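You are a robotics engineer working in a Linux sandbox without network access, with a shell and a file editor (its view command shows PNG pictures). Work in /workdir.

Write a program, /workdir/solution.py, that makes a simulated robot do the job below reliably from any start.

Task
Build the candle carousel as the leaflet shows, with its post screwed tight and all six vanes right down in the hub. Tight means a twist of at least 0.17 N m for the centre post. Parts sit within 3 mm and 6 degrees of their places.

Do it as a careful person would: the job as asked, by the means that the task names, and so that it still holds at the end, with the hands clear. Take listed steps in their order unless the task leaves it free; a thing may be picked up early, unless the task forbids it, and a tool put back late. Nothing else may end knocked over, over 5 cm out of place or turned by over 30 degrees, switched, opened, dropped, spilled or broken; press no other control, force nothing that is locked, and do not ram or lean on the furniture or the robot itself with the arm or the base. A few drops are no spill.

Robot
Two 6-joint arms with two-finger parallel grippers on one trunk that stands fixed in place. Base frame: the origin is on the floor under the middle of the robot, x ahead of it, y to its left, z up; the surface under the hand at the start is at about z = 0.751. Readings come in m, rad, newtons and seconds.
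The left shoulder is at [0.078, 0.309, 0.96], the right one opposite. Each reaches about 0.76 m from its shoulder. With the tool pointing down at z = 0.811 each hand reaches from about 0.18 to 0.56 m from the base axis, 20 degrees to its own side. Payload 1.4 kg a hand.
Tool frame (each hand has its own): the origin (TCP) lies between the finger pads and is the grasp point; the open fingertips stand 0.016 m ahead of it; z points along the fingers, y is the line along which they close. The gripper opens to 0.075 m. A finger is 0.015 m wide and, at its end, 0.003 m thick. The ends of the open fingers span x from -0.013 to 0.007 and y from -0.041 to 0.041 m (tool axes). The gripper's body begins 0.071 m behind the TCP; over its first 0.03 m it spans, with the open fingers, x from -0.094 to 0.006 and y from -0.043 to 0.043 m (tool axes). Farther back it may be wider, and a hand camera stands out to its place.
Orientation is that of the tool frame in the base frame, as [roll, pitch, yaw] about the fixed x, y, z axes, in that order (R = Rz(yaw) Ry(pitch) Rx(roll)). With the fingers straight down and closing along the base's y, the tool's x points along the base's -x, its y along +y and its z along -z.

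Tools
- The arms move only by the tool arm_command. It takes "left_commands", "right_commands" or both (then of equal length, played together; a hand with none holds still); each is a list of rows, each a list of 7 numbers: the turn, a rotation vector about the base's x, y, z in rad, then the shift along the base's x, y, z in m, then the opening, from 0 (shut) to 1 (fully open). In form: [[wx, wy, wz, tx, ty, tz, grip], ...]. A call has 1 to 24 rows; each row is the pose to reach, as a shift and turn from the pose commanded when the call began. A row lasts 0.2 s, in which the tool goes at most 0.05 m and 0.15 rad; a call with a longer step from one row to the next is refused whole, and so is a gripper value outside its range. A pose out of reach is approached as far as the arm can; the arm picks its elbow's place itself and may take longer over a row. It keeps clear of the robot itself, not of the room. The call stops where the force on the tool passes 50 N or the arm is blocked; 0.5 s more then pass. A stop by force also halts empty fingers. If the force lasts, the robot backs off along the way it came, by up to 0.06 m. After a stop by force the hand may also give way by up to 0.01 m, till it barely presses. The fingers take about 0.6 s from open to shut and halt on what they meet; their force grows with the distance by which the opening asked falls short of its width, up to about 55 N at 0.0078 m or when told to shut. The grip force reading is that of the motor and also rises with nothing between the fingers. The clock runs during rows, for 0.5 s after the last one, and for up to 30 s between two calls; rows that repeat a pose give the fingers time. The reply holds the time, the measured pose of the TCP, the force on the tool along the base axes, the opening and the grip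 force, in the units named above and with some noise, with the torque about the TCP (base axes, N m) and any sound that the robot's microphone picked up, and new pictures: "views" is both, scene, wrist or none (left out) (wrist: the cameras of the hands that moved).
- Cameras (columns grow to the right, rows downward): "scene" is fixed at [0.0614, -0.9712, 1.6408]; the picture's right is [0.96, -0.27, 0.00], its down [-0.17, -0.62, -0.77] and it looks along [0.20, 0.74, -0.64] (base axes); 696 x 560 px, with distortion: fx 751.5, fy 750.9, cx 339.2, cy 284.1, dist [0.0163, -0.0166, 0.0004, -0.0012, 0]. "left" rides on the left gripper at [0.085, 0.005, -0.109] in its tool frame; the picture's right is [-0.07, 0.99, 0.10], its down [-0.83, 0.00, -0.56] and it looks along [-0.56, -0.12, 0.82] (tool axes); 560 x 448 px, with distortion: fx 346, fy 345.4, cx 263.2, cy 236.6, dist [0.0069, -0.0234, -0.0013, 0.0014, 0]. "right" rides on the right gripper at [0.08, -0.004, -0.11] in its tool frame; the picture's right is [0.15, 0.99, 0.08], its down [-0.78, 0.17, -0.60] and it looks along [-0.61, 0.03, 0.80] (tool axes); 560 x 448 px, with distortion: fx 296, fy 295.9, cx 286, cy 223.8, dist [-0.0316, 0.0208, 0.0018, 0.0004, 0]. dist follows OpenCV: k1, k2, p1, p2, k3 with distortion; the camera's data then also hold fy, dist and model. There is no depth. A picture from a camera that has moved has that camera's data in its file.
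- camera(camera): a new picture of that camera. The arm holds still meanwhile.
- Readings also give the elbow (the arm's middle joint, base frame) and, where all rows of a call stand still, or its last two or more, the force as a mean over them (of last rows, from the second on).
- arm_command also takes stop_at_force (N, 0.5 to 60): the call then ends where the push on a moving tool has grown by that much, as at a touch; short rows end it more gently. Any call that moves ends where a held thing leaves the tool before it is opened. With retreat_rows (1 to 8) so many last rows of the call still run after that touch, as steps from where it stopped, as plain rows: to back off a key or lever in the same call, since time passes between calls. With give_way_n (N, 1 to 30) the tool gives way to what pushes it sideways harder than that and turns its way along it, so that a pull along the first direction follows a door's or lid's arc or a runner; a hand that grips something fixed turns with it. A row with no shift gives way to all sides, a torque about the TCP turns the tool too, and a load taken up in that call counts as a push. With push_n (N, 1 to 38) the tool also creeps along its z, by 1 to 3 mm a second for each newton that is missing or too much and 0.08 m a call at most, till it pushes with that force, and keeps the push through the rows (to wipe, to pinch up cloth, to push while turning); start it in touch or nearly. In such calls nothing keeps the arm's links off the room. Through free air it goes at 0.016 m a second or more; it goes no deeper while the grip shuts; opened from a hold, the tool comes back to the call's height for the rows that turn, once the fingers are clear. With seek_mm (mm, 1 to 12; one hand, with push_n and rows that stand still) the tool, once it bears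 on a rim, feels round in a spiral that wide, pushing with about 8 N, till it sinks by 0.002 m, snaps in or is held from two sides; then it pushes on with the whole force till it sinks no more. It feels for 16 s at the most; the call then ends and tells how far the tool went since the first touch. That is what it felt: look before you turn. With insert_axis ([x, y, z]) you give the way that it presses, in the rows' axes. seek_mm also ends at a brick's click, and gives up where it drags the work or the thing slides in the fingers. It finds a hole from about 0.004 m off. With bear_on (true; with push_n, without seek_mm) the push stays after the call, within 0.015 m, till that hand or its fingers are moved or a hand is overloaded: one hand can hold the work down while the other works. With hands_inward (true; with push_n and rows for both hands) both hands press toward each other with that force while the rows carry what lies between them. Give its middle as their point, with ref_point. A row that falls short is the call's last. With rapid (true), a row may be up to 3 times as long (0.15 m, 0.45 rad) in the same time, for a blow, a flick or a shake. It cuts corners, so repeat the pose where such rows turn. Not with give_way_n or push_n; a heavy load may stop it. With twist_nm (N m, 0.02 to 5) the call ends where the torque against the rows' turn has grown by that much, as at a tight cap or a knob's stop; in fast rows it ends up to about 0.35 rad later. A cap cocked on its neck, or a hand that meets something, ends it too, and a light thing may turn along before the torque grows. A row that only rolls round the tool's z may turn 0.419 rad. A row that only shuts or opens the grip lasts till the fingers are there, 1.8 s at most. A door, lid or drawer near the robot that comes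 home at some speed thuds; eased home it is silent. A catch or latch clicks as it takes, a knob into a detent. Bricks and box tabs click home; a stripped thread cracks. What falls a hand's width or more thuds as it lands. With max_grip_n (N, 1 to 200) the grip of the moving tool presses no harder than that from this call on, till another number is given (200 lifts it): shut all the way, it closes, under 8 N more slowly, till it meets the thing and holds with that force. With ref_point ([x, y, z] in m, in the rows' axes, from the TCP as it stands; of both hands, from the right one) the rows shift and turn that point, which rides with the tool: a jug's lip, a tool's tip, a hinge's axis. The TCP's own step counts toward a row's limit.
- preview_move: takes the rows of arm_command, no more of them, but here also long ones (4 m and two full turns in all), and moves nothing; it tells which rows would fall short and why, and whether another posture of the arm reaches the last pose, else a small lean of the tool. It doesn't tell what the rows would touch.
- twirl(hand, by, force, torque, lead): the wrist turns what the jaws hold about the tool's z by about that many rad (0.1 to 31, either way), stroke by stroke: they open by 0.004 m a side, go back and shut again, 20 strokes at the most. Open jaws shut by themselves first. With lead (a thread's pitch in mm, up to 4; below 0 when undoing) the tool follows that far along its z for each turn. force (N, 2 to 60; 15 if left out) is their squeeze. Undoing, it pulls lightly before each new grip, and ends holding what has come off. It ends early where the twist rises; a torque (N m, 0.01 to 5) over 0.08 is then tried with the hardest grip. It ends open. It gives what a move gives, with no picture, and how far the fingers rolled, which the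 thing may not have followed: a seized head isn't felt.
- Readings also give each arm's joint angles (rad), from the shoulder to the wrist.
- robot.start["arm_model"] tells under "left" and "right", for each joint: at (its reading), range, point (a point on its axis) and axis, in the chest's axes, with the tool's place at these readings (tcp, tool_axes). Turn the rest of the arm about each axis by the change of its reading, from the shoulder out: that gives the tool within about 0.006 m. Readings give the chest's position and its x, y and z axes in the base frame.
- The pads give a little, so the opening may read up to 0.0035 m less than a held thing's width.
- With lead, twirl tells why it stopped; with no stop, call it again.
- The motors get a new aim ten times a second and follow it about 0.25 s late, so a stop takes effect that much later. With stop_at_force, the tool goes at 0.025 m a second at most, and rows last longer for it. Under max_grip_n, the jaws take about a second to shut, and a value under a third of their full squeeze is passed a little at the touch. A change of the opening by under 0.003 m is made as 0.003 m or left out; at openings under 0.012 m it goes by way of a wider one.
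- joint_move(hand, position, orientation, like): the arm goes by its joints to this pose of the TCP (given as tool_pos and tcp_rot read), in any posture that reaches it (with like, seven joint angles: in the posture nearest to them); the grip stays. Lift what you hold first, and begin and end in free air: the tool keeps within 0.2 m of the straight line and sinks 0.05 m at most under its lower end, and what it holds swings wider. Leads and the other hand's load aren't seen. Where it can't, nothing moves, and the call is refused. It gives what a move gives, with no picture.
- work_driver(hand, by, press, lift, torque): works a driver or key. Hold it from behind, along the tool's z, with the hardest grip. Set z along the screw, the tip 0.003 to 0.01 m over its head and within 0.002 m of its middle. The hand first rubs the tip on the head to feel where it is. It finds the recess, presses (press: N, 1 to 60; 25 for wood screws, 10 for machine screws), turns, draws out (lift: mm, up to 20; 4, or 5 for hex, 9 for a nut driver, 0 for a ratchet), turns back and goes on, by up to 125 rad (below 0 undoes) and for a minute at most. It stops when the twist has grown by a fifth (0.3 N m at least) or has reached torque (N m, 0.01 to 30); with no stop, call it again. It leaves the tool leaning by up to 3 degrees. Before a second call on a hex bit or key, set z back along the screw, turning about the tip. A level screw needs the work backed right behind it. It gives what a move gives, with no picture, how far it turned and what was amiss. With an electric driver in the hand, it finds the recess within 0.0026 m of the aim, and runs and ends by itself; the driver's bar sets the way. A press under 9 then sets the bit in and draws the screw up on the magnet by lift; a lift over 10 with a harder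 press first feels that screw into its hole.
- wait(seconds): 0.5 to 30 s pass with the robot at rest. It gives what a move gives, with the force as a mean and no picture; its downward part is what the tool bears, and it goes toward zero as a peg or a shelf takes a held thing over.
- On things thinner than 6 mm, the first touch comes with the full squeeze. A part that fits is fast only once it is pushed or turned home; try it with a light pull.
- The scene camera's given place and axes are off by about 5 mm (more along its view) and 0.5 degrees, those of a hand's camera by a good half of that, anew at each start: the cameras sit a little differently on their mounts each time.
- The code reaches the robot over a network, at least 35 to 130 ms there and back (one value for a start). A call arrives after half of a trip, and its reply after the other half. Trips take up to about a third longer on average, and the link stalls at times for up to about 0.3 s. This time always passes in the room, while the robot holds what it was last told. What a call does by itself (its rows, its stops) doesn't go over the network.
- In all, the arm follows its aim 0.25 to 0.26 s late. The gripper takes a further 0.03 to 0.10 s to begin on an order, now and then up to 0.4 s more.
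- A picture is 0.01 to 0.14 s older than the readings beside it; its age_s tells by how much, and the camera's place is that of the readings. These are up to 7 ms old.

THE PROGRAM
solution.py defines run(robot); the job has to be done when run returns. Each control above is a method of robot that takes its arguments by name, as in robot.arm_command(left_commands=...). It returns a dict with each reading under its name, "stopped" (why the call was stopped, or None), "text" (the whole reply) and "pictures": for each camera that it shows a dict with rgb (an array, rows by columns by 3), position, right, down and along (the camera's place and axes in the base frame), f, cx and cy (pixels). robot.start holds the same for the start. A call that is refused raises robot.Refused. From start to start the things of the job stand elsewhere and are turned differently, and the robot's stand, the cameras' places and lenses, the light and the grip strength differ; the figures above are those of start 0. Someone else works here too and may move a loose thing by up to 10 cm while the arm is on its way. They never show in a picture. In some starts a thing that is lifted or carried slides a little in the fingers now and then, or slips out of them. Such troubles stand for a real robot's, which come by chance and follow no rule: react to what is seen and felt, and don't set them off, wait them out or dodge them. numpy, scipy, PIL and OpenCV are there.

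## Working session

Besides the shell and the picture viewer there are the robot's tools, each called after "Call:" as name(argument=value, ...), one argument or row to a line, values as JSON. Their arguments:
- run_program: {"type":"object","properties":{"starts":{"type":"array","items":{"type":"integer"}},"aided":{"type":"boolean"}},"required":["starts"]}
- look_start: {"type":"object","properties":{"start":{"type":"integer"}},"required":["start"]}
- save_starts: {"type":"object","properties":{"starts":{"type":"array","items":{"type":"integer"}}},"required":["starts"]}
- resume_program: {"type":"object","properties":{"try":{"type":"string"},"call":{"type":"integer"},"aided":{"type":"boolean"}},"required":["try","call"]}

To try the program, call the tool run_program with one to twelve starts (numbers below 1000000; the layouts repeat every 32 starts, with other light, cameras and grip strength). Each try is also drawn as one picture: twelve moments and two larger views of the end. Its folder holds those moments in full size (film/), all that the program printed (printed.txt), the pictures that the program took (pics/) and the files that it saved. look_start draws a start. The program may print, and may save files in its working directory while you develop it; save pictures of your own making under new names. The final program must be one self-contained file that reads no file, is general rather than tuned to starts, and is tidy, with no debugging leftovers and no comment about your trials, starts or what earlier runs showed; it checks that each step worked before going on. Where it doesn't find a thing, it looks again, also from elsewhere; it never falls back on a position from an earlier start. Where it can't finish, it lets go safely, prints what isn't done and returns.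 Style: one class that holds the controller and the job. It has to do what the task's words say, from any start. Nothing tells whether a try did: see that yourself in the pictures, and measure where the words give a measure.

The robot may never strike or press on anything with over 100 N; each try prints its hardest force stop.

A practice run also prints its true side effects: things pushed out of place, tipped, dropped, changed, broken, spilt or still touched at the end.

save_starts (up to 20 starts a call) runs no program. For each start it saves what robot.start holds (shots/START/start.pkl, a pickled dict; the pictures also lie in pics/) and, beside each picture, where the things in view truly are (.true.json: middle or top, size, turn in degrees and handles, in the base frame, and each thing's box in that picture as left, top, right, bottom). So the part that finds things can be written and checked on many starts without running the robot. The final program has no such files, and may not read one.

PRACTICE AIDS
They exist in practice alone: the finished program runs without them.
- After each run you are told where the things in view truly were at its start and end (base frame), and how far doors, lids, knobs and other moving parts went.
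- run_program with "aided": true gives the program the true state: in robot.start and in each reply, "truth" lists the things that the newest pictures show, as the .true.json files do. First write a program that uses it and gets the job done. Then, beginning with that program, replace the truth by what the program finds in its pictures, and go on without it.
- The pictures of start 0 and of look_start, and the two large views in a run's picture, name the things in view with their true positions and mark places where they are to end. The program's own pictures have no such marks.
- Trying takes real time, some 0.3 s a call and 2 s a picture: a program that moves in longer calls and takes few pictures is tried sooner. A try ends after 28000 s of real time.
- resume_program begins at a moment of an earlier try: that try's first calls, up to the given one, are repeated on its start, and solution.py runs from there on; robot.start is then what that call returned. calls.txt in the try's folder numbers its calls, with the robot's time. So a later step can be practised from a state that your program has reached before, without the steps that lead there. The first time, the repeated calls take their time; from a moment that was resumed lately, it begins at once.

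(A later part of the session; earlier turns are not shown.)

```bash
cd /workdir && cat src/m_class.py
```

```text
# ---------------------------------------------------------------- the controller and the job

TABLE_GUESS = 0.751
HAND_DOWN = pose(np.pi * Y)
LEVERS = np.array([0.45, 0.45, 0.35, 0.25, 0.2, 0.12])
STIFFNESS = np.array([80, 80, 80, 10, 10, 10])
DITHER = 0.012 * np.array([1, 1, -1, 1, 1, 1])


def hand_turn(yaw, pitch=0.0, roll=0.0):
    """Tool orientations: fingers down, camera looking toward yaw, then leaned ahead and sideways."""
    yaw, pitch, roll = (np.asarray(a, float)[..., None] for a in (yaw, pitch, roll))
    return pose(yaw * Z) @ pose(roll * X) @ pose(-pitch * Y) @ HAND_DOWN


class Setback(Exception):
    """A step didn't work out."""


class Carousel:
    """Drives the two arms and builds the carousel."""

    def __init__(self, robot):
        self.robot = robot
        self.reply = robot.start
        self.left, self.right = self.arms = [self.make_arm(side) for side in ("left", "right")]
        self.table = TABLE_GUESS
        self.things = []
        self.fixtures = []
        self.base = None
        self.set_scale(1.06 * MM)

    def make_arm(self, side):
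        start = self.robot.start
        axis, hinge = np.array(start["arm_model"][side]["point"][:2])
        arm = Record(side=side, shoulder=np.r_[axis[:2], hinge[2]] + start["chest position"], offsets=np.zeros(6),
                     sag=0.0, droop=np.zeros(6), opening=OPEN, load=None, white=np.ones(3, np.float32))
        arm.command, arm.meant = self.read_pose(arm), self.read_joints(arm)
        arm.told_mount = arm.mount = inv(arm.command) @ camera_pose(start["pictures"][side])
        return arm

    def set_scale(self, scale):
        self.scale, self.shapes, self.blocks = scale, part_shapes(scale), part_blocks(scale)

    def make_thing(self, kind, T):
        return Record(kind=kind, shape=self.shapes[kind], T=T, doubt=doubt(5, 20, 10), match=0.0, seen=0.0)

    def spot(self, thing, point):
        """Where a point of a part, in its nominal millimetres, lies."""
        return apply(thing.T, np.asarray(point) * self.scale)

    def other(self, arm):
        return self.right if arm is self.left else self.left

    # ------------------------------------------------------------ readings

    def read_pose(self, arm):
        turn = Rotation.from_euler("xyz", self.reply[arm.side + "_tcp_rot"]).as_rotvec()
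        return pose(turn, self.reply[arm.side + "_tool_pos"])

    def width(self, arm):
        return max(self.reply[arm.side + "_width"], 0.0)

    @staticmethod
    def joint_errors(arm, q):
        """True less read joint angles: fixed offsets, and a sag that grows with each joint's lever."""
        _, elbow, knuckle, wrist = forward(arm.shoulder, q)
        elbow, knuckle, wrist = (norm((p - arm.shoulder)[..., :2], axis=-1) for p in (elbow, knuckle, wrist))
        levers = np.stack([0 * wrist, wrist, wrist - elbow, wrist - knuckle, 0 * wrist, 0 * wrist], -1)
        return arm.offsets + arm.sag * levers

    def reached(self, arm, q):
        """Where the tool truly is at these joint readings."""
        return forward(arm.shoulder, q + self.joint_errors(arm, q))[0]

    def joints(self, arm, T):
        """The joint readings that put the tool truly at T, and their slack."""
        q = inverse(arm.shoulder, T)[0]
        reached = norm(forward(arm.shoulder, q)[0][..., :3, 3] - T[..., :3, 3], axis=-1) < 1e-4
        q = q - self.joint_errors(arm, q - arm.offsets)
        slack = np.minimum(np.minimum(q - JOINT_LOW, JOINT_HIGH - q).min(-1), (q[..., 2] - 0.5) / 2)
        return q, np.where(reached, slack, -1.0)

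    def read_joints(self, arm):
        return inverse(arm.shoulder, self.read_pose(arm))[0]

    def tool(self, arm):
        return self.reached(arm, self.read_joints(arm))

    def aim(self, arm):
        """Where the tool is meant to be."""
        return self.reached(arm, arm.meant)

    # ------------------------------------------------------------ moving

    def play(self, arm, rows, opening=None, extra=0.0, **options):
        """Leads the joints through these angles; extra is added to the command alone, to shake or to push."""
        arm.opening = arm.opening if opening is None else opening
        sent = rows - arm.droop + extra
        lead_in = self.spaced(arm, [inverse(arm.shoulder, arm.command)[0], sent[0]], 1.1)[:-1]
        poses = forward(arm.shoulder, np.vstack([lead_in, sent]).clip(JOINT_LOW - 0.02, JOINT_HIGH + 0.02))[0]
        while len(poses):
            turns = twist(poses @ inv(arm.command))[:, :3]
            count = min(24, np.argmax(np.r_[norm(turns, axis=1) > 2.8, True]))
            commands = np.c_[turns, poses[:, :3, 3] - arm.command[:3, 3], np.full(len(poses), arm.opening / OPEN)]
            self.reply = self.robot.arm_command(**{arm.side + "_commands": commands[:count].tolist()}, **options)
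            if arm.load:
                arm.load.T = self.tool(arm) @ arm.hold
            if self.reply["stopped"]:
                arm.command, arm.meant = self.read_pose(arm), self.read_joints(arm)
                raise Setback(f"the {arm.side} arm was stopped: {self.reply['stopped']}")
            arm.command, poses = poses[count - 1], poses[count:]
        arm.meant = rows[-1]

    def follow(self, arm, poses, shake=0.0, press=0.0, **options):
        """Leads the tool through true poses, pressing down by so many newtons.

        Shake dithers the joints, so that their friction doesn't hold them.
        """
        q, slack = self.joints(arm, np.asarray(poses))
        if slack.min() < -0.02:
            raise Setback(f"the {arm.side} arm can't reach where it has to go")
        give = np.array([-jacobian(arm.shoulder, row)[:, 5] / STIFFNESS for row in q])
        extra = ((-1.0) ** np.arange(len(q)) * shake)[:, None] * DITHER + np.reshape(press, (-1, 1)) * give
        self.play(arm, q, extra=extra, **options)

    def glide(self, arm, goal, pace=0.012, rest=0, **options):
        """Goes straight to the goal, by pace metres a row, and stays there for rest rows."""
        start = self.aim(arm)
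        way = max(norm(goal[:3, 3] - start[:3, 3]) / pace, norm(twist(goal @ inv(start))[:3]) / min(0.12, 10 * pace))
        count = int(way) + 1
        self.follow(arm, between(start, goal, np.arange(1, count + rest + 1).clip(0, count) / count), **options)

    def settle(self, arm, goal, within=0.5 * MM, rows=20, shake=1.0):
        """Comes to rest exactly at a goal close by, under a dither that dies away; learns the load's droop."""
        parts = np.arange(1, rows + 3)
        for _ in range(4):
            self.follow(arm, between(self.aim(arm), goal, (parts / 4).clip(0, 1)),
                        shake * (1 - (parts - 1) / rows).clip(0, 1))
            arm.droop = (arm.droop + 0.85 * (self.read_joints(arm) - arm.meant)).clip(-0.02, 0.02)
            if norm(self.tool(arm)[:3, 3] - goal[:3, 3]) < within:
                break

    def grip(self, arm, opening, force=None):
        """Moves the fingers alone and tells how far apart they end."""
        arm.opening, options = opening, {"max_grip_n": force} if force else {}
        rows = [[0] * 6 + [opening / OPEN]] * (7 if force else 3)
        self.reply = self.robot.arm_command(**{arm.side + "_commands": rows}, **options)
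        return self.width(arm)

    def arm_balls(self, arm, q, opening=None, loaded=True):
        """The arm, with what it holds, as balls at true joint angles: their places and radii."""
        T, elbow, knuckle, wrist = forward(arm.shoulder, q)
        balls = hand_balls(max(arm.opening, self.width(arm)) if opening is None else opening, arm.mount)
        if arm.load and loaded:
            dots = apply(arm.hold, block_dots(self.blocks[arm.load.kind]))
            balls = np.vstack([balls, np.c_[dots, np.zeros(len(dots))]])
        hand = balls[:, :3] @ np.swapaxes(T[:, :3, :3], 1, 2) + T[:, None, :3, 3]
        across = np.c_[-np.sin(q[:, 0]), np.cos(q[:, 0]), 0 * q[:, 0]]
        motor = wrist + 0.055 * unit(np.cross(wrist - knuckle, across))
        links = np.stack([motor, (wrist + knuckle) / 2, *np.linspace(knuckle, elbow, 6)], 1)
        return np.concatenate([hand, links], 1), np.r_[balls[:, 3], [0.04] * 8]

    def obstacles(self, arm, skip=()):
        other = self.other(arm)
        blocks = [block((-1, -2, 0), (2, 2, self.table)), column(0.06, 0, 2, (-0.04, 0)),
                  block((-0.1, -0.48, 0), (0.155, 0.48, arm.shoulder[2] - 0.085)), *self.fixtures]
        for thing in self.things:
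            if not any(thing is t for t in (arm.load, *skip)):
                blocks += placed(self.blocks[thing.kind], thing.T)
        wide = self.width(other) / 2
        blocks += placed([block((-.03, -wide - .009, -.02), (.006, wide + .009, .016)),
                          block((-.095, -wide - .028, -.092), (.008, wide + .028, -.02)),
                          block((-.08, -.045, -.2), (0, .045, -.06)), block((0, -.025, -.145), (.115, .025, -.098))],
                         self.tool(other))
        places, radii = self.arm_balls(other, inverse(other.shoulder, self.tool(other))[0][None])
        return blocks + [column(r, p[2] - r, p[2] + r, p) for p, r in zip(places[0, -8:], radii[-8:] + 0.01)]

    def clearance(self, arm, poses, opening=None, skip=(), loaded=True, blocks=None):
        """How far the arm stays from everything at each of these tool poses (up to 0.04 m)."""
        if len(poses) == 0:
            return np.zeros(0)
        places, radii = self.arm_balls(arm, inverse(arm.shoulder, poses)[0], opening, loaded)
        blocks = self.obstacles(arm, skip) if blocks is None else blocks
        thin = radii == 0
        return np.minimum(distance(blocks, places[:, thin], 0.04).min(1),
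                          (distance(blocks, places[:, ~thin], 0.08) - radii[~thin]).min(1))

    def travel(self, arm, goal, opening=None):
        """Goes to the goal by a way that keeps well clear of everything."""
        rows = self.spaced(arm, self.route(arm, goal, max(arm.opening, self.width(arm), opening or 0)))
        self.play(arm, np.vstack([rows, rows[-1]]), opening)

    def route(self, arm, goal, opening):
        """Corners of a clear way, as joint angles: two trees of ways grow from its ends till they meet."""
        ends, blocks = np.array([self.aim(arm), goal]), self.obstacles(arm)
        rooms = self.clearance(arm, ends, opening, blocks=blocks)

        def advance(a, b):
            q = np.linspace(a, b, int(norm((b - a) * LEVERS) / 0.01) + 2)
            poses = self.reached(arm, q)
            gone = norm(poses[:, None, :3, 3] - ends[:, :3, 3], axis=2)
            wanted = np.minimum(0.024, (rooms - 0.003 + 0.15 * gone).min(1))
            tight = self.clearance(arm, poses, opening, blocks=blocks) < wanted
            return q[max(np.argmax(tight) - 2, 0)] if tight.any() else b

        def grow(tree, target):
            way = min(tree, key=lambda way: norm((way[-1] - target) * LEVERS))
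            tree.append(way + [advance(way[-1], target)])
            return tree[-1][-1]

        roots = self.joints(arm, ends)[0]
        trees, chance = [[[q]] for q in roots], np.random.default_rng(0)
        hints = [roots[0], roots[1]] + [self.raised(arm, T, up * unit(Z - back * T[:3, 2]))
                                        for up in (0.05, 0.11, 0.18) for back in (0, 1, 9) for T in ends]
        for k in range(500):
            tree = trees[k % 2]
            middle = chance.dirichlet([1, 0.4]) @ [tree[chance.integers(len(tree))][-1], self.parked(arm)]
            target = hints[k] if k < len(hints) else middle + chance.normal(0, 0.06, 6) / LEVERS
            tip = grow(tree, target.clip(JOINT_LOW, JOINT_HIGH))
            if grow(trees[1 - k % 2], tip) is tip:
                break
        else:
            raise Setback(f"no clear way for the {arm.side} arm")
        rest, way = trees[0][-1][1:] + trees[1][-1][-2::-1], [roots[0]]
        while rest:
            k = next((k for k in range(len(rest) - 1, 0, -1) if advance(way[-1], rest[k]) is rest[k]), 0)
            way, rest = way + [rest[k]], rest[k + 1:]
        return way

    def raised(self, arm, T, by):
        """Joint angles for T shifted this far, drawn toward the shoulder as far as the reach demands."""
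        inward = unit((arm.shoulder - T[:3, 3]) * [1, 1, 0])
        back, lean = grid(np.arange(0, 0.21, 0.02), np.arange(0, 0.7, 0.15)).T
        poses = pose(lean[:, None] * np.cross(Z, inward)) @ T
        poses[:, :3, 3] = T[:3, 3] + by + back[:, None] * inward
        q, slack = self.joints(arm, poses)
        return q[np.argmin(back + 0.2 * lean + 9 * (slack < 0.02))].clip(JOINT_LOW + 0.02, JOINT_HIGH - 0.02)

    @staticmethod
    def spaced(arm, route, pace=1.0):
        """Rows along a route of joint angles, each no longer than the robot takes."""
        dense = np.vstack([np.linspace(a, b, 12) for a, b in zip(route, route[1:])])
        T = forward(arm.shoulder, dense)[0]
        steps = twist(inv(T[:-1]) @ T[1:])
        gone = np.r_[0, np.cumsum(np.maximum(norm(steps[:, :3], axis=1) / 0.13, norm(steps[:, 3:], axis=1) / 0.035))]
        at = np.linspace(0, gone[-1], int(gone[-1] / pace) + 2)[1:]
        return np.stack([np.interp(at, gone, column_) for column_ in dense.T], 1)

    @staticmethod
    def parked(arm):
        return np.array([np.sign(arm.shoulder[1]) * 0.45, -0.1, 1.75, 1.2, 0, 0])

    def park(self, arm):
        self.travel(arm, forward(arm.shoulder, self.parked(arm))[0])

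    # ------------------------------------------------------------ looking

    def look(self, arm):
        """A new picture from the hand's camera, with its true pose and the grippers that may hide things."""
        view = make_view(self.robot.camera(camera=arm.side)["pictures"][arm.side], arm.white)
        view.arm, view.told, view.opening = arm, view.T @ inv(arm.told_mount), self.width(arm)
        other = self.other(arm)
        view.hands = [Record(shape=gripper_shape(view.opening)),
                      Record(shape=gripper_shape(self.width(other)), T=self.tool(other))]
        self.place_view(view)
        if arm.load:
            arm.load.T = view.tool @ arm.hold
        return view

    def place_view(self, view):
        view.tool = view.hands[0].T = self.reached(view.arm, inverse(view.arm.shoulder, view.told)[0])
        view.T = view.tool @ view.arm.mount

    def viewpoints(self, arm, target, ranges, leans=range(-15, 50, 15), gaze=20):
        """Reachable tool poses from which the camera sees the target, gaze degrees off the fingers' line."""
        yaw, ahead, aside, far = grid(np.arange(-105, 106, 15) * DEG, np.array(leans) * DEG,
                                      np.arange(-45, 46, 15) * DEG, ranges).T
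        poses = hand_turn(heading(target - arm.shoulder), ahead) @ pose(aside[:, None] * X) @ pose(yaw[:, None] * Z)
        seen_at = arm.mount[:3, 3] + far[:, None] * [-np.sin(gaze * DEG), 0, np.cos(gaze * DEG)]
        poses = shift(target) @ poses @ shift(-seen_at)
        return poses[self.joints(arm, poses)[1] > 0.06]

    def choose(self, arm, poses, costs, room=0.02, **options):
        """The cheapest of the poses that leaves this much room."""
        for batch in np.array_split(poses[np.argsort(costs)], len(poses) // 60 + 1):
            clear = batch[self.clearance(arm, batch, **options) > room]
            if len(clear):
                return clear[0]
        raise Setback(f"no room for the {arm.side} arm")

    def watch(self, arm, target, height=25, far=0.19, skip=()):
        """Takes this arm's camera to where it sees the target freely, from the side of the other camera."""
        other = self.other(arm)
        poses = np.vstack([self.viewpoints(arm, target, far + np.array([0, 0.04, 0.09, 0.15]), range(0, 100, 12), gaze)
                           for gaze in (10, 22)])
        toward = (poses @ arm.mount)[:, :3, 3] - target
        apart = angle(toward, (self.aim(other) @ other.mount)[:3, 3] - target)
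        costs = (abs(angle(toward, Z) - (90 - height) * DEG) + 2 * (1 - np.sin(apart)) + 4 * norm(toward, axis=1)
                 + 0.5 * norm((self.joints(arm, poses)[0] - arm.meant) * LEVERS, axis=1))
        lines = target + unit(toward)[:, None] * np.arange(0.02, 0.2, 0.008)[:, None]
        blocks = self.obstacles(arm, (other.load, *skip))[1:]
        costs += 100 * (0.008 - distance(blocks, lines, 0.008).min(1))
        self.travel(arm, self.choose(arm, poses, costs, 0.028, opening=OPEN), OPEN)

    def find_fingers(self, arm, views):
        """Corrects the camera's place on the hand, and its white balance, by the look of the open fingers."""
        places, greys = [], []
        for view in views:
            fingers = Record(shape=view.hands[0].shape, T=view.tool, doubt=doubt(0.06, 0.06, 3))
            fit([Record(**{**vars(view), "hands": []})], [fingers])
            places.append(twist(inv(fingers.T) @ view.tool))
            inside = cv2.erode(silhouette(view, [fingers], "dark"), np.ones((9, 9), np.uint8))
            greys.append(np.median(view.rgb[inside > 0], axis=0))
        arm.mount = pose(*np.median(places, axis=0).reshape(2, 3)) @ arm.mount
        grey = np.mean(greys, axis=0)
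        arm.white = (grey / grey.mean()).astype(np.float32)

    def calibrate(self, sights):
        """Finds the joints' errors, the parts' size and the base's pose that explain all sights of the base."""
        mounts = [arm.mount for arm in self.arms]
        start = self.base.T
        spreads = np.r_[np.array([.7, 1, 1.5, 2.5, 2, 3]) * DEG, 0.015, [0.25 * DEG] * 3, [0.7 * MM] * 3]

        def misses(x):
            for arm, mount, values in zip(self.arms, mounts, x[5:].reshape(2, -1) * spreads):
                arm.offsets, arm.sag = values[:6], 0.015 + values[6]
                arm.mount = pose(values[7:10], values[10:]) @ mount
            self.base.T = pose((heading(start[:3, 0]) + x[0]) * Z, start[:3, 3] + x[1:4])
            result = [x[5:]]
            for view, seen, spread in sights:
                self.place_view(view)
                seen = seen.copy()
                seen[:3, 3] *= 1 + x[4]
                miss = twist(inv(view.T @ seen) @ self.base.T)
                miss[2] = wrap(miss[2], np.pi / 2)
                result.append(np.linalg.solve(np.linalg.cholesky(2 * spread + np.diag(doubt(.2, .2, .7) ** 2)), miss))
            return np.concatenate(result)

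        x = least_squares(misses, np.zeros(5 + 2 * len(spreads)), x_scale="jac", loss="soft_l1", f_scale=2.5).x
        left_over = misses(x)
        self.set_scale(self.scale * (1 + x[4]))
        self.base.shape, self.table = self.shapes["base"], self.base.T[2, 3]
        return np.sqrt(np.mean(left_over ** 2))

    def sight_base(self, arm, count=7):
        """Looks at the base from postures as different as can be; returns the views and the base's pose in each."""
        poses = self.viewpoints(arm, self.base.T[:3, 3], [0.26, 0.31, 0.36])
        poses = poses[self.clearance(arm, poses, OPEN) > 0.02]
        q = self.joints(arm, poses)[0] * [3, 1.5, 1, 1.5, 2, 0.7]
        chosen = [int(np.argmin(norm(q - q.mean(0), axis=1)))]
        while len(chosen) < count:
            chosen.append(int(np.argmax(norm(q[:, None] - q[chosen], axis=2).min(1))))
        views = []
        for k in sorted(chosen, key=lambda k: q[k, 5]):
            self.travel(arm, poses[k], OPEN)
            views.append(self.look(arm))
        self.find_fingers(arm, views)
        sights = []
        for view in views:
            view.maps = colour_maps(view.rgb, arm.white)
            self.place_view(view)
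            base = self.make_thing("base", self.base.T)
            base.doubt = doubt(6, 6, 30)
            slide_onto(view, base, "blue", 60)
            fit([view], [base], passes=ROUGH[:1] + ROUGH)
            if base.match > 0.5:
                sights.append((view, inv(view.T) @ base.T, base.spread))
        return sights
```

```bash
cd /workdir && cat dev.py mk.sh core.py fake.py sn.py mont.py tr.py xlib.py && for i in 1 2 4 5 6; do echo "#### x$i"; cat x$i.py; done
```

```text
# ================================================================ development only
import pickle,time,builtins,os,traceback
np.set_printoptions(precision=3,suppress=True,linewidth=200)
_lf=open('out.txt','w')
def print(*a): builtins.print(*a,file=_lf,flush=True)
def mm(v): return (np.asarray(v)*1e3).round(1)
def tw(T): t=twist(T);return '%s deg %s mm'%((t[:3]/DEG).round(1),mm(t[3:]))
class Spy:
    def __init__(s,r): s.r=r;s.start=r.start;s.Refused=r.Refused;s.n=0;s.truth={};s.t=0;s.note(r.start)
    def note(s,r):
        s.t=r.get('time',s.t)
        if r.get('truth') is not None and r.get('pictures'): s.last_truth=r['truth']
    def __getattr__(s,k):
        def f(**kw):
            r=getattr(s.r,k)(**kw);s.n+=1;s.note(r)
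            ex=[l for l in r['text'].split('\n') if not l.startswith(('time','left_','right_','chest','taken','left joints','right joints'))]
            if ex:print('  #%d'%s.n,k,' | '.join(ex)[:260])
            return r
        return f
class Dev(Carousel):
    def __init__(s,robot):
        Carousel.__init__(s,Spy(robot));os.makedirs('views',exist_ok=True)
    def watch0(s,arm,P,az,el,far,gaze=20):
        V=s.viewpoints(arm,P,[far,far+.03,far+.06,far+.1],range(-15,100,10),gaze);d=unit((V@arm.mount)[:,:3,3]-P)
        w=pose(az*DEG*Z)[:3,:3]@[np.cos(el*DEG),0,np.sin(el*DEG)]
        s.travel(arm,s.choose(arm,V,angle(d,w)+3*norm((V@arm.mount)[:,:3,3]-P,axis=1),opening=OPEN),OPEN)
    def say(s,*a): print('#%d t%.0f'%(s.robot.n,s.robot.t),*a)
    def look(s,arm):
        v=Carousel.look(s,arm);v.n=s.robot.n;v.truth=getattr(s.robot,'last_truth',None)
        pickle.dump(dict(rgb=v.rgb.round().astype(np.uint8),valid=v.valid>0,focal=v.focal,centre=v.centre,T=v.T,tool=v.tool,told=v.told,side=arm.side,opening=v.opening,white=arm.white,other=(s.width(s.other(arm)),v.hands[1].T),truth=v.truth,scale=s.scale,table=s.table,things=[(t.kind,t.T) for t in s.things]),open('views/%03d.pkl'%v.n,'wb'))
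        return v
    def true(s,name,near=None):
        L=[t for t in s.robot.last_truth if t['name'].endswith(name) and 'centre' in t]
        if near is not None:L.sort(key=lambda t:norm(np.array(t['centre'])-near))
        return L
    def check(s,tag):
        s.say('CHECKPOINT',tag);pickle.dump({k:v for k,v in vars(s).items() if k not in('robot','reply')},open('state_%s.pkl'%tag,'wb'))
    def restore(s,path):
        vars(s).update(pickle.load(open(path,'rb')))
    def st(s,arm,tag=''):
        T=s.tool(arm);A=s.aim(arm)
        s.say(tag,'p',mm(T[:3,3]),'err',mm(T[:3,3]-A[:3,3]),(twist(T@inv(A))[:3]/DEG).round(1),'F',s.reply[arm.side+'_ft_force'],'M',s.reply[arm.side+'_ft_torque'],'w',mm(s.width(arm)),s.reply[arm.side+'_grasp_force'])
    def snap(s,view,things,tag,**k): cv2.imwrite('views/%03d_%s.jpg'%(view.n,tag),draw(view,things,text='%d %s'%(view.n,tag),**k),[1,92])
def draw(view,things,size=420,others=(),full=False,pad=12,text=None):
    U=[project(view,apply(t.T,outline(view,t,[o for o in [*things,*others] if o is not t]+view.hands,2)[0])) for t in things]
    uv=np.vstack(U+[np.zeros((0,2))]);ins=(uv>0).all(1)&(uv<view.valid.shape[::-1]).all(1)
    lo,hi=(np.zeros(2),np.array(view.valid.shape[::-1],float)) if full or not ins.any() else (uv[ins].min(0)-pad,uv[ins].max(0)+pad)
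    k=size/(hi-lo).max()
    im=cv2.warpAffine(view.rgb[...,::-1],np.array([[k,0,-lo[0]*k],[0,k,-lo[1]*k]]),(size,int(size*0.8) if full else size),flags=cv2.INTER_CUBIC).clip(0,255).astype(np.uint8)
    for j,u in enumerate(U):
        for p in ((u-lo)*k).clip(-1e4,1e4): cv2.circle(im,tuple((p*16).astype(int)),11 if k>1.5 else 5,[(255,255,0),(255,0,255),(0,255,0)][j%3],-1,cv2.LINE_AA,4)
    if text:cv2.putText(im,text,(2,12),0,0.42,(0,0,0),3);cv2.putText(im,text,(2,12),0,0.42,(0,255,255),1)
    return im
def resume(robot,path):
    s=Dev.__new__(Dev);s.robot=Spy(robot);s.reply=robot.start;os.makedirs('views',exist_ok=True);s.restore('/workdir/runs/'+path)
    for a in s.arms:vars(a).setdefault('droop',np.zeros(6));vars(a).setdefault('meant',inverse(a.shoulder,a.command)[0]+a.droop)
    s.set_scale(s.scale)
    for t in s.things:t.shape=s.shapes[t.kind]
    return s
#!/bin/sh
cd /workdir; cat src/[a-y]_*.py dev.py $1 > solution.py; python3 -m py_compile solution.py
import glob
for _f in sorted(glob.glob('/workdir/src/[a-y]_*.py')): exec(compile(open(_f).read(),_f,'exec'))
import pickle,time
from mont import mont
np.set_printoptions(precision=3,suppress=True,linewidth=170)
def draw(view,things,size=420,others=(),full=False,pad=12,text=None):
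    U=[project(view,apply(t.T,outline(view,t,[o for o in [*things,*others] if o is not t]+view.hands,2)[0])) for t in things]
    uv=np.vstack(U+[np.zeros((0,2))]);ins=(uv>0).all(1)&(uv<view.valid.shape[::-1]).all(1)
    lo,hi=(np.zeros(2),np.array(view.valid.shape[::-1],float)) if full or not ins.any() else (uv[ins].min(0)-pad,uv[ins].max(0)+pad)
    k=size/(hi-lo).max()
    im=cv2.warpAffine(view.rgb[...,::-1],np.array([[k,0,-lo[0]*k],[0,k,-lo[1]*k]]),(size,int(size*0.8) if full else size),flags=cv2.INTER_CUBIC).clip(0,255).astype(np.uint8)
    for j,u in enumerate(U):
        for p in ((u-lo)*k).clip(-1e4,1e4): cv2.circle(im,tuple((p*16).astype(int)),11 if k>1.5 else 5,[(255,255,0),(255,0,255),(0,255,0)][j%3],-1,cv2.LINE_AA,4)
    if text:cv2.putText(im,text,(2,12),0,0.42,(0,0,0),3);cv2.putText(im,text,(2,12),0,0.42,(0,255,255),1)
    return im
def mm(v): return (np.asarray(v)*1e3).round(2)
def tw(T): t=twist(T);return '%s deg %s mm'%((t[:3]/DEG).round(1),mm(t[3:]))
def load(run,n):
    f=glob.glob('/workdir/runs/%s*/views/%03d.pkl'%(run,n))[0];d=pickle.load(open(f,'rb'));v=Record(**d);v.rgb=v.rgb.astype(np.float32);v.valid=v.valid.astype(np.float32);v.n=n
    v.maps=colour_maps(v.rgb,v.white);v.hands=[Record(shape=gripper_shape(v.opening),T=v.tool),Record(shape=gripper_shape(v.other[0]),T=v.other[1])];return v
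def things(v,shapes=None):
    S=shapes or part_shapes(v.scale);return [Record(kind=k,shape=S[k],T=T,doubt=doubt(5,20,10)) for k,T in v.things]
def shape_fit(make,p0,cases,prior=2.0,it=4):
    """cases: (view,thing,others); linearised fit of shape parameters with per-case 6-dof slack"""
    p=np.array(p0,float)
    for _ in range(it):
        S=make(p);H=np.eye(len(p))/prior**2;g=(np.array(p0)-p)/prior**2;tot=[]
        for v,t,oth in cases:
            t.shape=S;fit([v],[t],oth,FINE);e=find_edges(v,t,oth,1.5,True)
            r=((e.pixels-project(v,apply(t.T,e.points)))*e.normals).sum(1)
            def sd(S,T):
                out=[]
                for it_ in S.pieces+S.marks:
                    h=ConvexHull(project(v,apply(T,it_.corners))).equations;out.append((px@h[:,:2].T+h[:,2]).max(1))
                return np.array(out)
            px=project(v,apply(t.T,e.points));d0=sd(S,t.T);k=abs(d0).argmin(0);ar=np.arange(len(k))
            J=np.array([(d0-sd(make(p+0.05*np.eye(len(p))[i]),t.T))[k,ar]/0.05 for i in range(len(p))]).T
            K=np.array([(d0-sd(S,t.T@pose(*(1e-5*np.eye(6)[i]).reshape(2,3))))[k,ar]/1e-5 for i in range(6)]).T
            w=e.weight/(0.25+r**2)/3;A=inv(K.T@(K*w[:,None])+np.diag(t.doubt**-2.));B=J.T@(K*w[:,None])
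            H+=J.T@(J*w[:,None])-B@A@B.T;g+=J.T@(w*r)-B@A@K.T@(w*r);tot.append(np.median(abs(r)))
        p=p+np.linalg.solve(H,g)
    print('p',p.round(2),'\nsd',np.sqrt(np.diag(inv(H))).round(2),'res',np.round(tot,2));return p
# dry run: python3 fake.py state.pkl  (kinematics only)
import sys,os,pickle,numpy as np,time
from scipy.spatial.transform import Rotation as Ro
os.makedirs('/tmp/fake',exist_ok=True);os.chdir('/tmp/fake')
G={'__name__':'x'};exec(compile(open('/workdir/solution.py').read(),'/workdir/solution.py','exec'),G)
class Fake:
    Refused=KeyError
    def __init__(s,st):
        s.base=pickle.load(open('/workdir/shots/0/start.pkl','rb'));s.T={a.side:a.command for a in st['arms']};s.w={a.side:max(a.opening,0.02) for a in st['arms']};s.m={a.side:a.told_mount for a in st['arms']};s.t=0;s.start=s.rep()
    def rep(s):
        r=dict(s.base,text='',stopped=None,time=s.t,truth=[])
        for k,T in s.T.items():r[k+'_tool_pos']=T[:3,3].tolist();r[k+'_tcp_rot']=Ro.from_matrix(T[:3,:3]).as_euler('xyz').tolist();r[k+'_width']=s.w[k]
        return r
    def arm_command(s,**kw):
        for k in s.T:
            if k+'_commands' in kw:
                r=np.array(kw[k+'_commands']);s.t+=0.2*len(r)+.6;T=G['pose'](r[-1,:3])@s.T[k];T[:3,3]=s.T[k][:3,3]+r[-1,3:6];s.T[k]=T;s.w[k]=r[-1,6]*0.075
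        return s.rep()
    def camera(s,camera):
        p=dict(s.base['pictures'][camera]);C=s.T[camera]@s.m[camera];p.update(position=C[:3,3],right=C[:3,0],down=C[:3,1],along=C[:3,2]);return dict(pictures={camera:p},text='')
t=time.time()
try:G['run'](Fake(pickle.load(open('/workdir/runs/'+sys.argv[1],'rb'))))
finally:print(open('out.txt').read()[-3000:],time.time()-t)
import sys,glob,cv2,re
from mont import mont
D=glob.glob('runs/%s*'%sys.argv[1])[0];F=[f for f in sorted(glob.glob(D+'/views/*.jpg'),key=lambda f:int(f.split('/')[-1].split('_')[0])) if re.search(sys.argv[2],f.split('/')[-1])]
mont([cv2.imread(f) for f in F[:int(sys.argv[5]) if len(sys.argv)>5 else 24]],'v/a.png',int(sys.argv[3]),float(sys.argv[4]))
import sys,cv2,numpy as np
def mont(files,out,cols=3,scale=1.0,crop=None):
    ims=[]
    for f in files:
        im=cv2.imread(f) if isinstance(f,str) else f
        if crop: im=im[crop[1]:crop[3],crop[0]:crop[2]]
        im=cv2.resize(im,None,fx=scale,fy=scale,interpolation=cv2.INTER_CUBIC if scale>1 else cv2.INTER_AREA)
        if isinstance(f,str): cv2.putText(im,f[-28:],(2,12),0,0.4,(0,255,255),1)
        ims.append(im)
    h=max(i.shape[0] for i in ims);w=max(i.shape[1] for i in ims)
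    rows=(len(ims)+cols-1)//cols
    M=np.zeros((rows*h,cols*w,3),np.uint8)
    for k,i in enumerate(ims): M[k//cols*h:k//cols*h+i.shape[0],k%cols*w:k%cols*w+i.shape[1]]=i
    cv2.imwrite(out,M)
if __name__=='__main__':
    mont(sys.argv[4:],sys.argv[1],int(sys.argv[2]),float(sys.argv[3]))
import json,pickle
def truth(s):
    T={}
    for c in ['scene','left','right']:
        for t in json.load(open(f'shots/{s}/pics/000_{c}.true.json'))['things']:
            if 'centre' in t: T[(t['name'],tuple(t['centre']))]=t
    return list(T.values())
import pickle
np.set_printoptions(precision=4,suppress=True,linewidth=160)
DOWN=np.diag([-1.,1,-1])
def orient(yaw,tilt=0,az=0):
    return rotv(np.radians(tilt)*np.array([np.sin(np.radians(az)),-np.cos(np.radians(az)),0]))@rotv([0,0,np.radians(yaw)])@DOWN
class X:
    def __init__(s,robot):
        s.r=robot;s.last=robot.start;s.log=[]
        s.cmd={h:s.read(h) for h in('left','right')};s.grip={'left':1,'right':1}
        s.kin={h:Kin(robot.start,h) for h in s.cmd}
        s.truth=robot.start.get('truth')
    def read(s,h): return pose(Rot.from_euler('xyz',s.last[h+'_tcp_rot']).as_matrix(),s.last[h+'_tool_pos'])
    def q(s,h): return np.array(s.last[h+'_joint angles'])[[0,1,3,4,5,6]]
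    def move(s,h,G,grip=None,step=0.04,rstep=0.13,hold=0,**kw):
        if grip is not None: s.grip[h]=grip
        while True:
            C=s.cmd[h];w=logR(G[:3,:3]@C[:3,:3].T);t=G[:3,3]-C[:3,3]
            n=int(max(1,np.ceil(np.linalg.norm(t)/step),np.ceil(np.linalg.norm(w)/rstep)))
            m=min(n,24-hold)
            rows=[[*(w*(i+1)/n),*(t*(i+1)/n),s.grip[h]] for i in range(m)]
            rows+=[rows[-1]]*hold
            s.last=s.r.arm_command(**{h+'_commands':[list(map(float,r)) for r in rows]},**kw)
            s.cmd[h]=pose(rotv(w*m/n)@C[:3,:3],C[:3,3]+t*m/n)
            if s.last['stopped']: print('STOP',s.last['stopped']);return s.last
            if m==n:return s.last
    def show(s,h,tag=''):
        T=s.read(h);C=s.cmd[h]
        print(tag,h[0],'t%.1f'%s.last['time'],'p',T[:3,3],'err',((T[:3,3]-C[:3,3])*1e3).round(1),np.degrees(logR(T[:3,:3]@C[:3,:3].T)).round(1),'F',s.last[h+'_ft_force'],'w',s.last[h+'_width'])
    def pic(s,c,tag=''):
        r=s.r.camera(camera=c)
        s.log.append(dict(tag=tag,cam=c,pic=r['pictures'][c],truth=r.get('truth'),read={k:v for k,v in s.last.items() if k not in('pictures','text','truth')},cmd={h:s.cmd[h].copy() for h in s.cmd}))
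        return r
    def save(s): pickle.dump(s.log,open('log.pkl','wb'))
_lf=open('out.txt','w')
import builtins
def print(*a): builtins.print(*a,file=_lf,flush=True)
#### x1
def run(robot):
    s=Dev(robot);R,L=s.right,s.left
    b=s.true('carousel base')[0];TR=s.robot.last_truth
    s.base=s.make_thing('base',pose(b['yaw']*DEG*Z,b['centre'][:2]+[0.751]));s.things=[s.base]
    B=s.base.T[:3,3]
    s.fixtures=[block((0.1,-1,0),(1,1,0.85)),block((B[0]-0.08,-1,0),(1,B[1]-0.25,0.94)),block((B[0]+0.19,-1,0),(1,1,1.03))]
    s.park(L);sights=s.sight_base(R);s.park(R);sights+=s.sight_base(L);s.park(L)
    t=time.time();s.say('cal',len(sights),s.calibrate(sights),time.time()-t,s.scale,tw(s.base.T),b)
    for a in s.arms:print(a.offsets/DEG,a.sag,tw(a.mount@inv(a.told_mount)))
    s.fixtures=[block((B[0]+0.19,-1,0),(1,1,1.03))];k=s.scale
    for t in TR:
        kind={'centre post':'post','vane hub':'hub','thin red candle':'candle'}.get(t['name'])
        if kind:s.things.append(s.make_thing(kind,pose(t['yaw']*DEG*Z,t['centre'][:2]+t['foot_top_z'][:1])))
        if t['name']=='wooden vane':s.things.append(s.make_thing('vane',pose(t['yaw']*DEG*Z,t['centre'])@pose(-(t['tilt']>4)*t['tilt']*DEG*X)@shift(np.array([-38.3,0,5.5])*k)))
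    s.check('cal')
    # carry the base by its stud
    az=heading(B-R.shoulder);G=shift(s.spot(s.base,[0,0,WASHER_TOP])+0.003*Z)@hand_turn(az,10*DEG)@shift([0,0,-0.016])
    s.travel(R,shift(0.04*Z)@G,0.025);s.glide(R,G);s.st(R,'at');s.grip(R,0,200);s.st(R,'grip')
    s.glide(R,shift(0.015*Z)@G,0.003,2);s.st(R,'lift');v=s.look(R);print(s.true('carousel base'))
    G=shift([-0.065,0.02,0])@G;s.glide(R,shift(0.015*Z)@G,0.008);s.st(R,'moved');s.glide(R,G,0.003,2);s.grip(R,0.03);s.glide(R,shift([0.02,0.02,0.06])@G,openings=OPEN)
    v=s.look(R);s.base.T=shift([-0.065,0.02,0])@s.base.T;slide_onto(v,s.base,'blue',40);fit([v],[s.base]);print(tw(s.base.T),s.true('carousel base'))
    post=[t for t in s.things if t.kind=='post'][0]
    def grasp():return shift(s.spot(post,[0,0,104]))@hand_turn(heading(post.T[:3,3]-R.shoulder),25*DEG)@shift([0.003,0,-0.008])
    s.travel(R,grasp()@shift(-0.06*Z),0.06);v=s.look(R);post.doubt=doubt(0.5,1,8);slide_onto(v,post,'brown',30);fit([v],[post]);print('post',tw(post.T),post.match);s.snap(v,[post],'post')
    s.glide(R,grasp());s.settle(R,grasp(),8);v=s.look(R);fit([v],[post]);print('post',tw(post.T),post.match);s.snap(v,[post],'post');s.settle(R,grasp(),8)
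    s.grip(R,0,30);s.st(R,'grip');R.load=post;R.hold=inv(s.tool(R))@post.T
    s.glide(R,shift(0.04*Z)@s.aim(R));v=s.look(R);post.doubt=doubt(3,1,2);fit([v],[post]);print('held',tw(inv(R.hold)@inv(v.tool)@post.T),post.match);R.hold=inv(v.tool)@post.T;s.snap(v,[post],'held')
    def goal(h):
        d=heading(s.base.T[:3,3]-R.shoulder);x=(hand_turn(d,25*DEG)@R.hold)[:3,0]
        return frame(s.spot(s.base,[0,0,STUD_TOP])+h*Z,Z,x)@inv(R.hold)
    s.travel(R,goal(0.02))
    for h in(0.02,0.005,0.004):
        s.settle(R,goal(h));s.st(R,'hover');v=s.look(R);s.base.doubt=doubt(0.5,3,3);fit([v],[post,s.base]);print('held',tw(inv(R.hold)@inv(v.tool)@post.T),post.match,'rel',tw(inv(s.base.T)@post.T),mm(np.sqrt(np.diag(post.spread))));R.hold=inv(v.tool)@post.T;s.snap(v,[post,s.base],'hover')
        print(mm(s.spot(post,[0,0,72.8])),tw(s.base.T),s.true('centre post'),s.true('carousel base'))
    s.check('hover')
#### x2
def run(robot):
    s=resume(robot,'008_start0/state_hover.pkl');R,L=s.right,s.left
    s.base.T=s.base.T@shift(-0.003*Z);s.table-=0.003
    post=R.load;K=np.array([80,80,80,10,10,10.])
    def goal(h): return frame(s.spot(s.base,[0,0,STUD_TOP])+h*Z,s.base.T[:3,2],post.T[:3,0])@inv(R.hold)
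    def rep(tag):
        s.st(R,tag);v=s.look(R);w=s.look(L);p=s.true('centre post')[0];b=s.true('carousel base')[0]
        post.doubt=doubt(3,1,3);s.base.doubt=doubt(.3,3,3);fit([v,w],[post,s.base]);R.hold=inv(v.tool)@post.T
        print('     post',p['centre'],p['yaw'],p['tilt'],p['foot_top_z'][0],'base',b['centre'],b['yaw'],'rel',mm(post.T[:3,3]-s.base.T[:3,3]),((post.T[:2,2]-s.base.T[:2,2])/DEG).round(1));return p['tilt']<10
    def push(poses,F,shake=0):
        q=s.joints(R,poses)[0];F=np.broadcast_to(F,len(q))
        s.play(R,np.array([a+jacobian(R.shoulder,a)@np.r_[0,0,0,0,0,-f]/K+(-1)**i*shake*DITHER for i,(a,f) in enumerate(zip(q,F))]))
    s.watch0(L,s.spot(s.base,[0,0,30]),100,20,0.2)
    rep('first');s.settle(R,goal(0.004));rep('hover');s.settle(R,goal(0.003));rep('hover')
    s.follow(R,between(s.aim(R),goal(-0.008),np.arange(1,25)/24),shake=0.4);rep('down')
    G=goal(post.T[2,3]-s.spot(s.base,[0,0,STUD_TOP])[2])
    push(np.array([G]*12),np.linspace(0,4,12),0.3);rep('push')
    P=s.base.T[:3,3]
    def arc(G,a,b): return about(P,np.linspace(a,b,int(abs(a-b)/7)+2)[1:,None]*DEG*Z)@G
    push(arc(G,0,-45),4);rep('turn')
    s.follow(R,arc(G,-45,-45));s.check('turned');s.grip(R,0.04);R.load=None
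    if not rep('open'):return
    for k in range(12):
        s.follow(R,arc(G,-45,45));s.grip(R,0,30)
        push(arc(G,45,-45),2);s.st(R,'  turned');s.follow(R,arc(G,-45,-45));s.grip(R,0.04)
        if not rep('stroke %d'%k):return
        s.check('s%d'%k)
#### x4
def run(robot):
    s=resume(robot,'014_start0/state_seated.pkl');R,L=s.right,s.left
    post=[t for t in s.things if t.kind=='post'][0];K=np.array([80,80,80,10,10,10.])
    def rep(tag):
        s.st(R,tag);w=s.look(L);p=s.true('centre post')[0];b=s.true('carousel base')[0]
        post.doubt=doubt(.3,1,3);s.base.doubt=doubt(.3,30,3);s.base.T=pose((b['yaw']+1.8)*DEG*Z,s.base.T[:3,3]);fit([w],[post,s.base])
        print('     post',p['centre'],p['yaw'],p['tilt'],p['foot_top_z'][0],'base',b['centre'],b['yaw'],'relyaw',(p['yaw']-b['yaw'])%360,'hand',round(heading(s.tool(R)[:3,1])/DEG,1),'rel',mm(post.T[:3,3]-s.base.T[:3,3]));return b['yaw']
    def push(poses,F,M=0,shake=0):
        q=s.joints(R,poses)[0];F=np.broadcast_to(F,len(q));M=np.broadcast_to(M,len(q));shake=np.broadcast_to(shake,len(q))
        s.play(R,np.array([a+jacobian(R.shoulder,a)@np.r_[0,0,-m,0,0,-f]/K+(-1)**i*h*DITHER for i,(a,f,m,h) in enumerate(zip(q,F,M,shake))]))
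    P=s.base.T[:3,3]
    def arc(G,a,b): return about(P,np.linspace(a,b,int(abs(a-b)/7)+2)[1:,None]*DEG*Z)@G
    s.base.T=pose(heading(s.base.T[:3,0])*Z,s.base.T[:3,3]);post.T=shift(s.spot(s.base,[0,0,WASHER_TOP]))
    def rep(tag):
        w=s.look(L);p=s.true('centre post')[0];b=s.true('carousel base')[0];q=inverse(R.shoulder,s.read_pose(R))[0]
        W=np.linalg.solve(jacobian(R.shoulder,q),K*(inverse(R.shoulder,R.command)[0]-q));r=s.tool(R)[:3,3]-P
        s.say(tag,'post',p['centre'],p['foot_top_z'][0],'base',b['yaw'],'relyaw',(p['yaw']-b['yaw'])%360,'slip',round((heading(s.tool(R)[:3,1])/DEG-p['yaw'])%360,1),'M',s.reply['right_ft_torque'],s.reply['left_ft_torque'],'roll',round(10*(inverse(R.shoulder,R.command)[0]-q)[5],3))
    for k in range(2):
        if k==0:
            v=s.look(R);post.doubt=doubt(1,1,3);s.base.doubt=doubt(.3,30,3);fit([v,s.look(L)],[post,s.base]);P=s.base.T[:3,3]
            G=shift(s.spot(post,[0,0,104]))@hand_turn(heading(P-R.shoulder),25*DEG)@shift([0.003,0,-0.006])
        s.follow(R,arc(G,-45,45));s.settle(R,arc(G,0,45)[-1]);s.grip(R,0,200)
        if k==0:
            c,yaw,lean=grid(range(4),np.arange(-60,61,10)*DEG,np.arange(25,61,5)*DEG).T
            C=shift(s.spot(s.base,CUPS[c.astype(int)]+[0,0,CUP_TOP-4]))@hand_turn(heading(P-L.shoulder)+yaw,lean)@shift([0,0,-0.010])
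            room=s.clearance(L,C,0.034,[s.base])-9*(s.joints(L,C)[1]<0.1);i=room.argmax();print(room[i],yaw[i]/DEG,lean[i]/DEG,s.clearance(L,C[i:i+1],0.034));C=C[i]
            s.travel(L,C@shift(-0.04*Z),0.034);s.glide(L,C,0.005);s.settle(L,C);print(s.grip(L,0,200));robot.camera(camera='scene')
        rep('held')
        for a in range(45,-45,-5):
            push(about(P,np.r_[np.linspace(a,a-5,4)[1:],[a-5]*5][:,None]*DEG*Z)@G,0);rep(a-5)
        push(np.array([s.tool(R)]*2),0);s.grip(R,0.034);rep('open');break
#### x5
def both(s,arm,things,tag,others=()):
    v=s.look(arm);w=s.look(s.other(arm));W=fit([v,w],things,[t for t in s.things if not any(t is u for u in things)])
    if arm.load:arm.hold=inv(v.tool)@arm.load.T
    for x in W:s.snap(x,things[:1],tag,others=things[1:],pad=35)
    s.say(tag,tw(inv(things[1].T)@things[0].T),'lean',((things[0].T[:2,2]-things[1].T[:2,2])/DEG).round(1),[round(t.match,2) for t in things])
def pick(s,arm,t,grasp,opening,force,stuff):
    s.travel(arm,shift(0.05*Z)@grasp(),OPEN);v=s.look(arm);t.doubt=doubt(.5,30,10,2);slide_onto(v,t,stuff,40);fit([v],[t])
    s.glide(arm,shift(0.02*Z)@grasp(),opening=opening);w=s.look(arm);fit([w,v],[t]);s.snap(w,[t],'pick')
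    s.glide(arm,grasp(),.004);s.settle(arm,grasp(),1*MM,12);s.grip(arm,0,force);s.st(arm,'grip');arm.load=t;arm.hold=inv(s.tool(arm))@t.T
    s.glide(arm,shift(0.04*Z)@s.aim(arm),0.004,shake=0.5);v=s.look(arm);t.doubt=doubt(3,3,3);fit([v],[t]);s.say('held',tw(inv(arm.hold)@inv(v.tool)@t.T),t.match);arm.hold=inv(v.tool)@t.T
def run(robot):
    s=resume(robot,'014_start0/state_seated.pkl');R,L=s.right,s.left;R.droop*=0
    s.things=[t for t in s.things if t.kind!='post'];B=s.base;B.kind='stand';B.shape=s.shapes['stand'];B.T=pose(heading(B.T[:3,0])*Z,B.T[:3,3])
    for t in s.things[1:]:t.T=shift([0.005,0.012,-0.002])@t.T
    s.glide(R,shift(0.04*Z)@s.aim(R)@shift(-0.03*Z),opening=OPEN);fit([s.look(R),s.look(L)],[B]);s.park(L);B.doubt=doubt(.5,3,3)
    c=[t for t in s.things if t.kind=='candle'][0];hub=[t for t in s.things if t.kind=='hub'][0]
    pick(s,R,c,lambda:shift(s.spot(c,[0,0,58]))@hand_turn(heading(c.T[:3,3]-R.shoulder),20*DEG)@shift([0.003,0,-0.006]),0.035,15,'red')
    k=norm(s.spot(B,CUPS)-R.shoulder,axis=1).argmin();x=(hand_turn(heading(B.T[:3,3]-R.shoulder),20*DEG)@R.hold)[:3,0]
    def goal(p,h):return frame(s.spot(B,p)+h*Z,B.T[:3,2],x)@inv(R.hold)
    P=CUPS[k]+Z*CUP_TOP
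    s.travel(R,goal(P,0.012));s.watch(L,s.spot(B,P));both(s,R,[c,B],'c0')
    for h in(0.006,0.003):s.settle(R,goal(P,h));both(s,R,[c,B],'c1')
    s.follow(R,between(s.aim(R),goal(P,-0.018),np.arange(1,25)/24),shake=0.4);s.st(R,'down');both(s,R,[c,B],'c2')
    s.glide(R,s.tool(R));s.grip(R,0.03);R.load=None;s.glide(R,shift(0.02*Z)@s.aim(R)@shift(-0.03*Z));both(s,R,[c,B],'c3');print(s.true('candle',B.T[:3,3])[0]);R.droop*=0
    hub.T=hub.T@pose(0*Z)
    pick(s,R,hub,lambda:shift(s.spot(hub,[0,0,17]))@hand_turn(heading(hub.T[:3,3]-R.shoulder),25*DEG)@shift([0.002,0,-0.008]),OPEN,25,'red')
    x=(hand_turn(heading(B.T[:3,3]-R.shoulder),25*DEG)@R.hold)[:3,0];P=Z*(WASHER_TOP+PIN_TOP)
    s.travel(R,goal(P,0.04));s.watch0(L,hub.T[:3,3],110,-35,0.17,10);s.snap(s.look(L),[hub],'under')
    s.glide(R,goal(P,0.012));s.watch(L,s.spot(B,P-Z*30),10);both(s,R,[hub,B],'h0')
    for h in(0.006,0.003):s.settle(R,goal(P,h));both(s,R,[hub,B],'h1')
    s.follow(R,between(s.aim(R),goal(P,-0.028),np.arange(1,25)/24),shake=0.4);s.st(R,'down');both(s,R,[hub,B],'h2')
    s.glide(R,s.tool(R));s.grip(R,OPEN);R.load=None;s.glide(R,shift(0.01*Z)@s.aim(R)@shift(-0.03*Z));both(s,R,[hub,B],'h3');print(s.true('hub'),s.true('centre post'));R.droop*=0
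    s.check('hub')
#### x6
def both(s,arm,things,tag,others=()):
    v=s.look(arm);w=s.look(s.other(arm));W=fit([v,w],things,[t for t in s.things if not any(t is u for u in things)])
    if arm.load:arm.hold=inv(v.tool)@arm.load.T
    for x in W:s.snap(x,things[:1],tag,others=things[1:],pad=35)
    s.say(tag,tw(inv(things[1].T)@things[0].T),'lean',((things[0].T[:2,2]-things[1].T[:2,2])/DEG).round(1),np.round([t.match for t in things],2))
def run(robot):
    s=resume(robot,'017_start0/state_hub.pkl');R,L=s.right,s.left;B=s.base
    s.things.remove([t for t in s.things if t.kind=='candle'][0]) if 0 else None
    c=[t for t in s.things if t.kind=='candle'][0];s.things=[t for t in s.things if t is not c]
    hub=[t for t in s.things if t.kind=='hub'][0];s.park(R)
    V=sorted([t for t in s.things if t.kind=='vane' and t.T[2,2]>.99],key=lambda t:t.T[0,3])
    for t,side,lean in zip(V[1:],(180,180),(0,15)):
        def grasp():return t.T@shift(np.array([9,0,1.5])*s.scale)@pose(lean*DEG*X)@hand_turn(side*DEG,22*DEG)@shift([0.0007,0,-0.011])
        L.droop*=0;s.travel(L,shift(0.05*Z)@grasp(),OPEN);v=s.look(L);t.doubt=doubt(2,5,10,2);slide_onto(v,t,'pale',40);fit([v],[t])
        s.glide(L,shift(0.02*Z)@grasp(),opening=0.03);w=s.look(L);fit([w,v],[t]);s.snap(w,[t],'pick')
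        s.glide(L,shift(0.004*Z)@grasp(),.004,opening=0.02);s.settle(L,grasp(),.6*MM,12,.7);s.grip(L,0,7 if lean else 25);s.st(L,'grip');L.load=t;L.hold=inv(s.tool(L))@t.T
        s.glide(L,shift(0.035*Z)@s.aim(L),0.0016,shake=0.5);s.st(L,'lifted');print(s.reply['text'][:200],s.reply['stopped']);v=s.look(L);print(s.true('vane board')[:1]);s.grip(L,0,200);s.st(L,'hard');v=s.look(L)
        t.doubt=doubt(10,3,3);fit([v],[t]);s.say('held',tw(inv(L.hold)@inv(v.tool)@t.T),t.match);L.hold=inv(v.tool)@t.T;s.snap(v,[t],'held')
        C=hub.T@pose(np.arange(6)[:,None]*60*DEG*Z);sl=s.joints(L,C@shift(np.array([SLOT_R,0,HUB_TOP+TAB_DEPTH+12])*s.scale)@inv(L.hold))[1];print(sl)
        for u in V:
            if u is not t and u.T[2,3]>.9:sl[angle(C[:,:3,0],u.T[:3,0]).argmin()]=-5
        hub.T=C[sl.argmax()]
        def goal(h):return hub.T@shift(np.array([SLOT_R,0,HUB_TOP+TAB_DEPTH])*s.scale+h*Z)@inv(L.hold)
        print('slack',s.joints(L,goal(.012))[1],'target',mm(np.array([SLOT_R,0,HUB_TOP+TAB_DEPTH])*s.scale))
        s.travel(L,goal(0.012));s.watch(R,s.spot(hub,[SLOT_R,0,HUB_TOP+8]),25,.17);t.doubt=doubt(3,3,3);hub.doubt=doubt(3,10,3);both(s,L,[t,hub,B],'v0')
        for h in(0.007,0.003):s.settle(L,goal(h),.3*MM);s.st(L,'settled');both(s,L,[t,hub,B],'v1')
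        s.follow(L,between(s.aim(L),goal(-0.006),np.arange(1,25)/24),shake=0.4);s.st(L,'down');both(s,L,[t,hub,B],'v2')
        f0=0
        for f in(2,4,7,10,14,18,22):
            G=goal(t.T[2,3]-s.spot(hub,[0,0,HUB_TOP+TAB_DEPTH])[2]-0.001);s.follow(L,[G]*14,np.r_[[.6]*10,.3,0,0,0],np.linspace(f0,3*f-2*f0,14).clip(0,f));f0=f;s.st(L,'push%d'%f);both(s,L,[t,hub,B],'v3')
            if t.T[2,3]-hub.T[2,3]<0.035:break
        s.follow(L,[s.tool(L)]*10,0,np.linspace(f,0,10));s.grip(L,0.013);L.load=None;s.glide(L,shift(0.015*Z)@s.aim(L),.003);s.grip(L,.05);both(s,L,[t,hub,B],'v4');print([(x['centre'],x['yaw'],x['tilt'],x['foot_top_z']) for x in(s.true('hub')[0],s.true('wooden vane',hub.T[:3,3])[0])])
        s.check('v')
```

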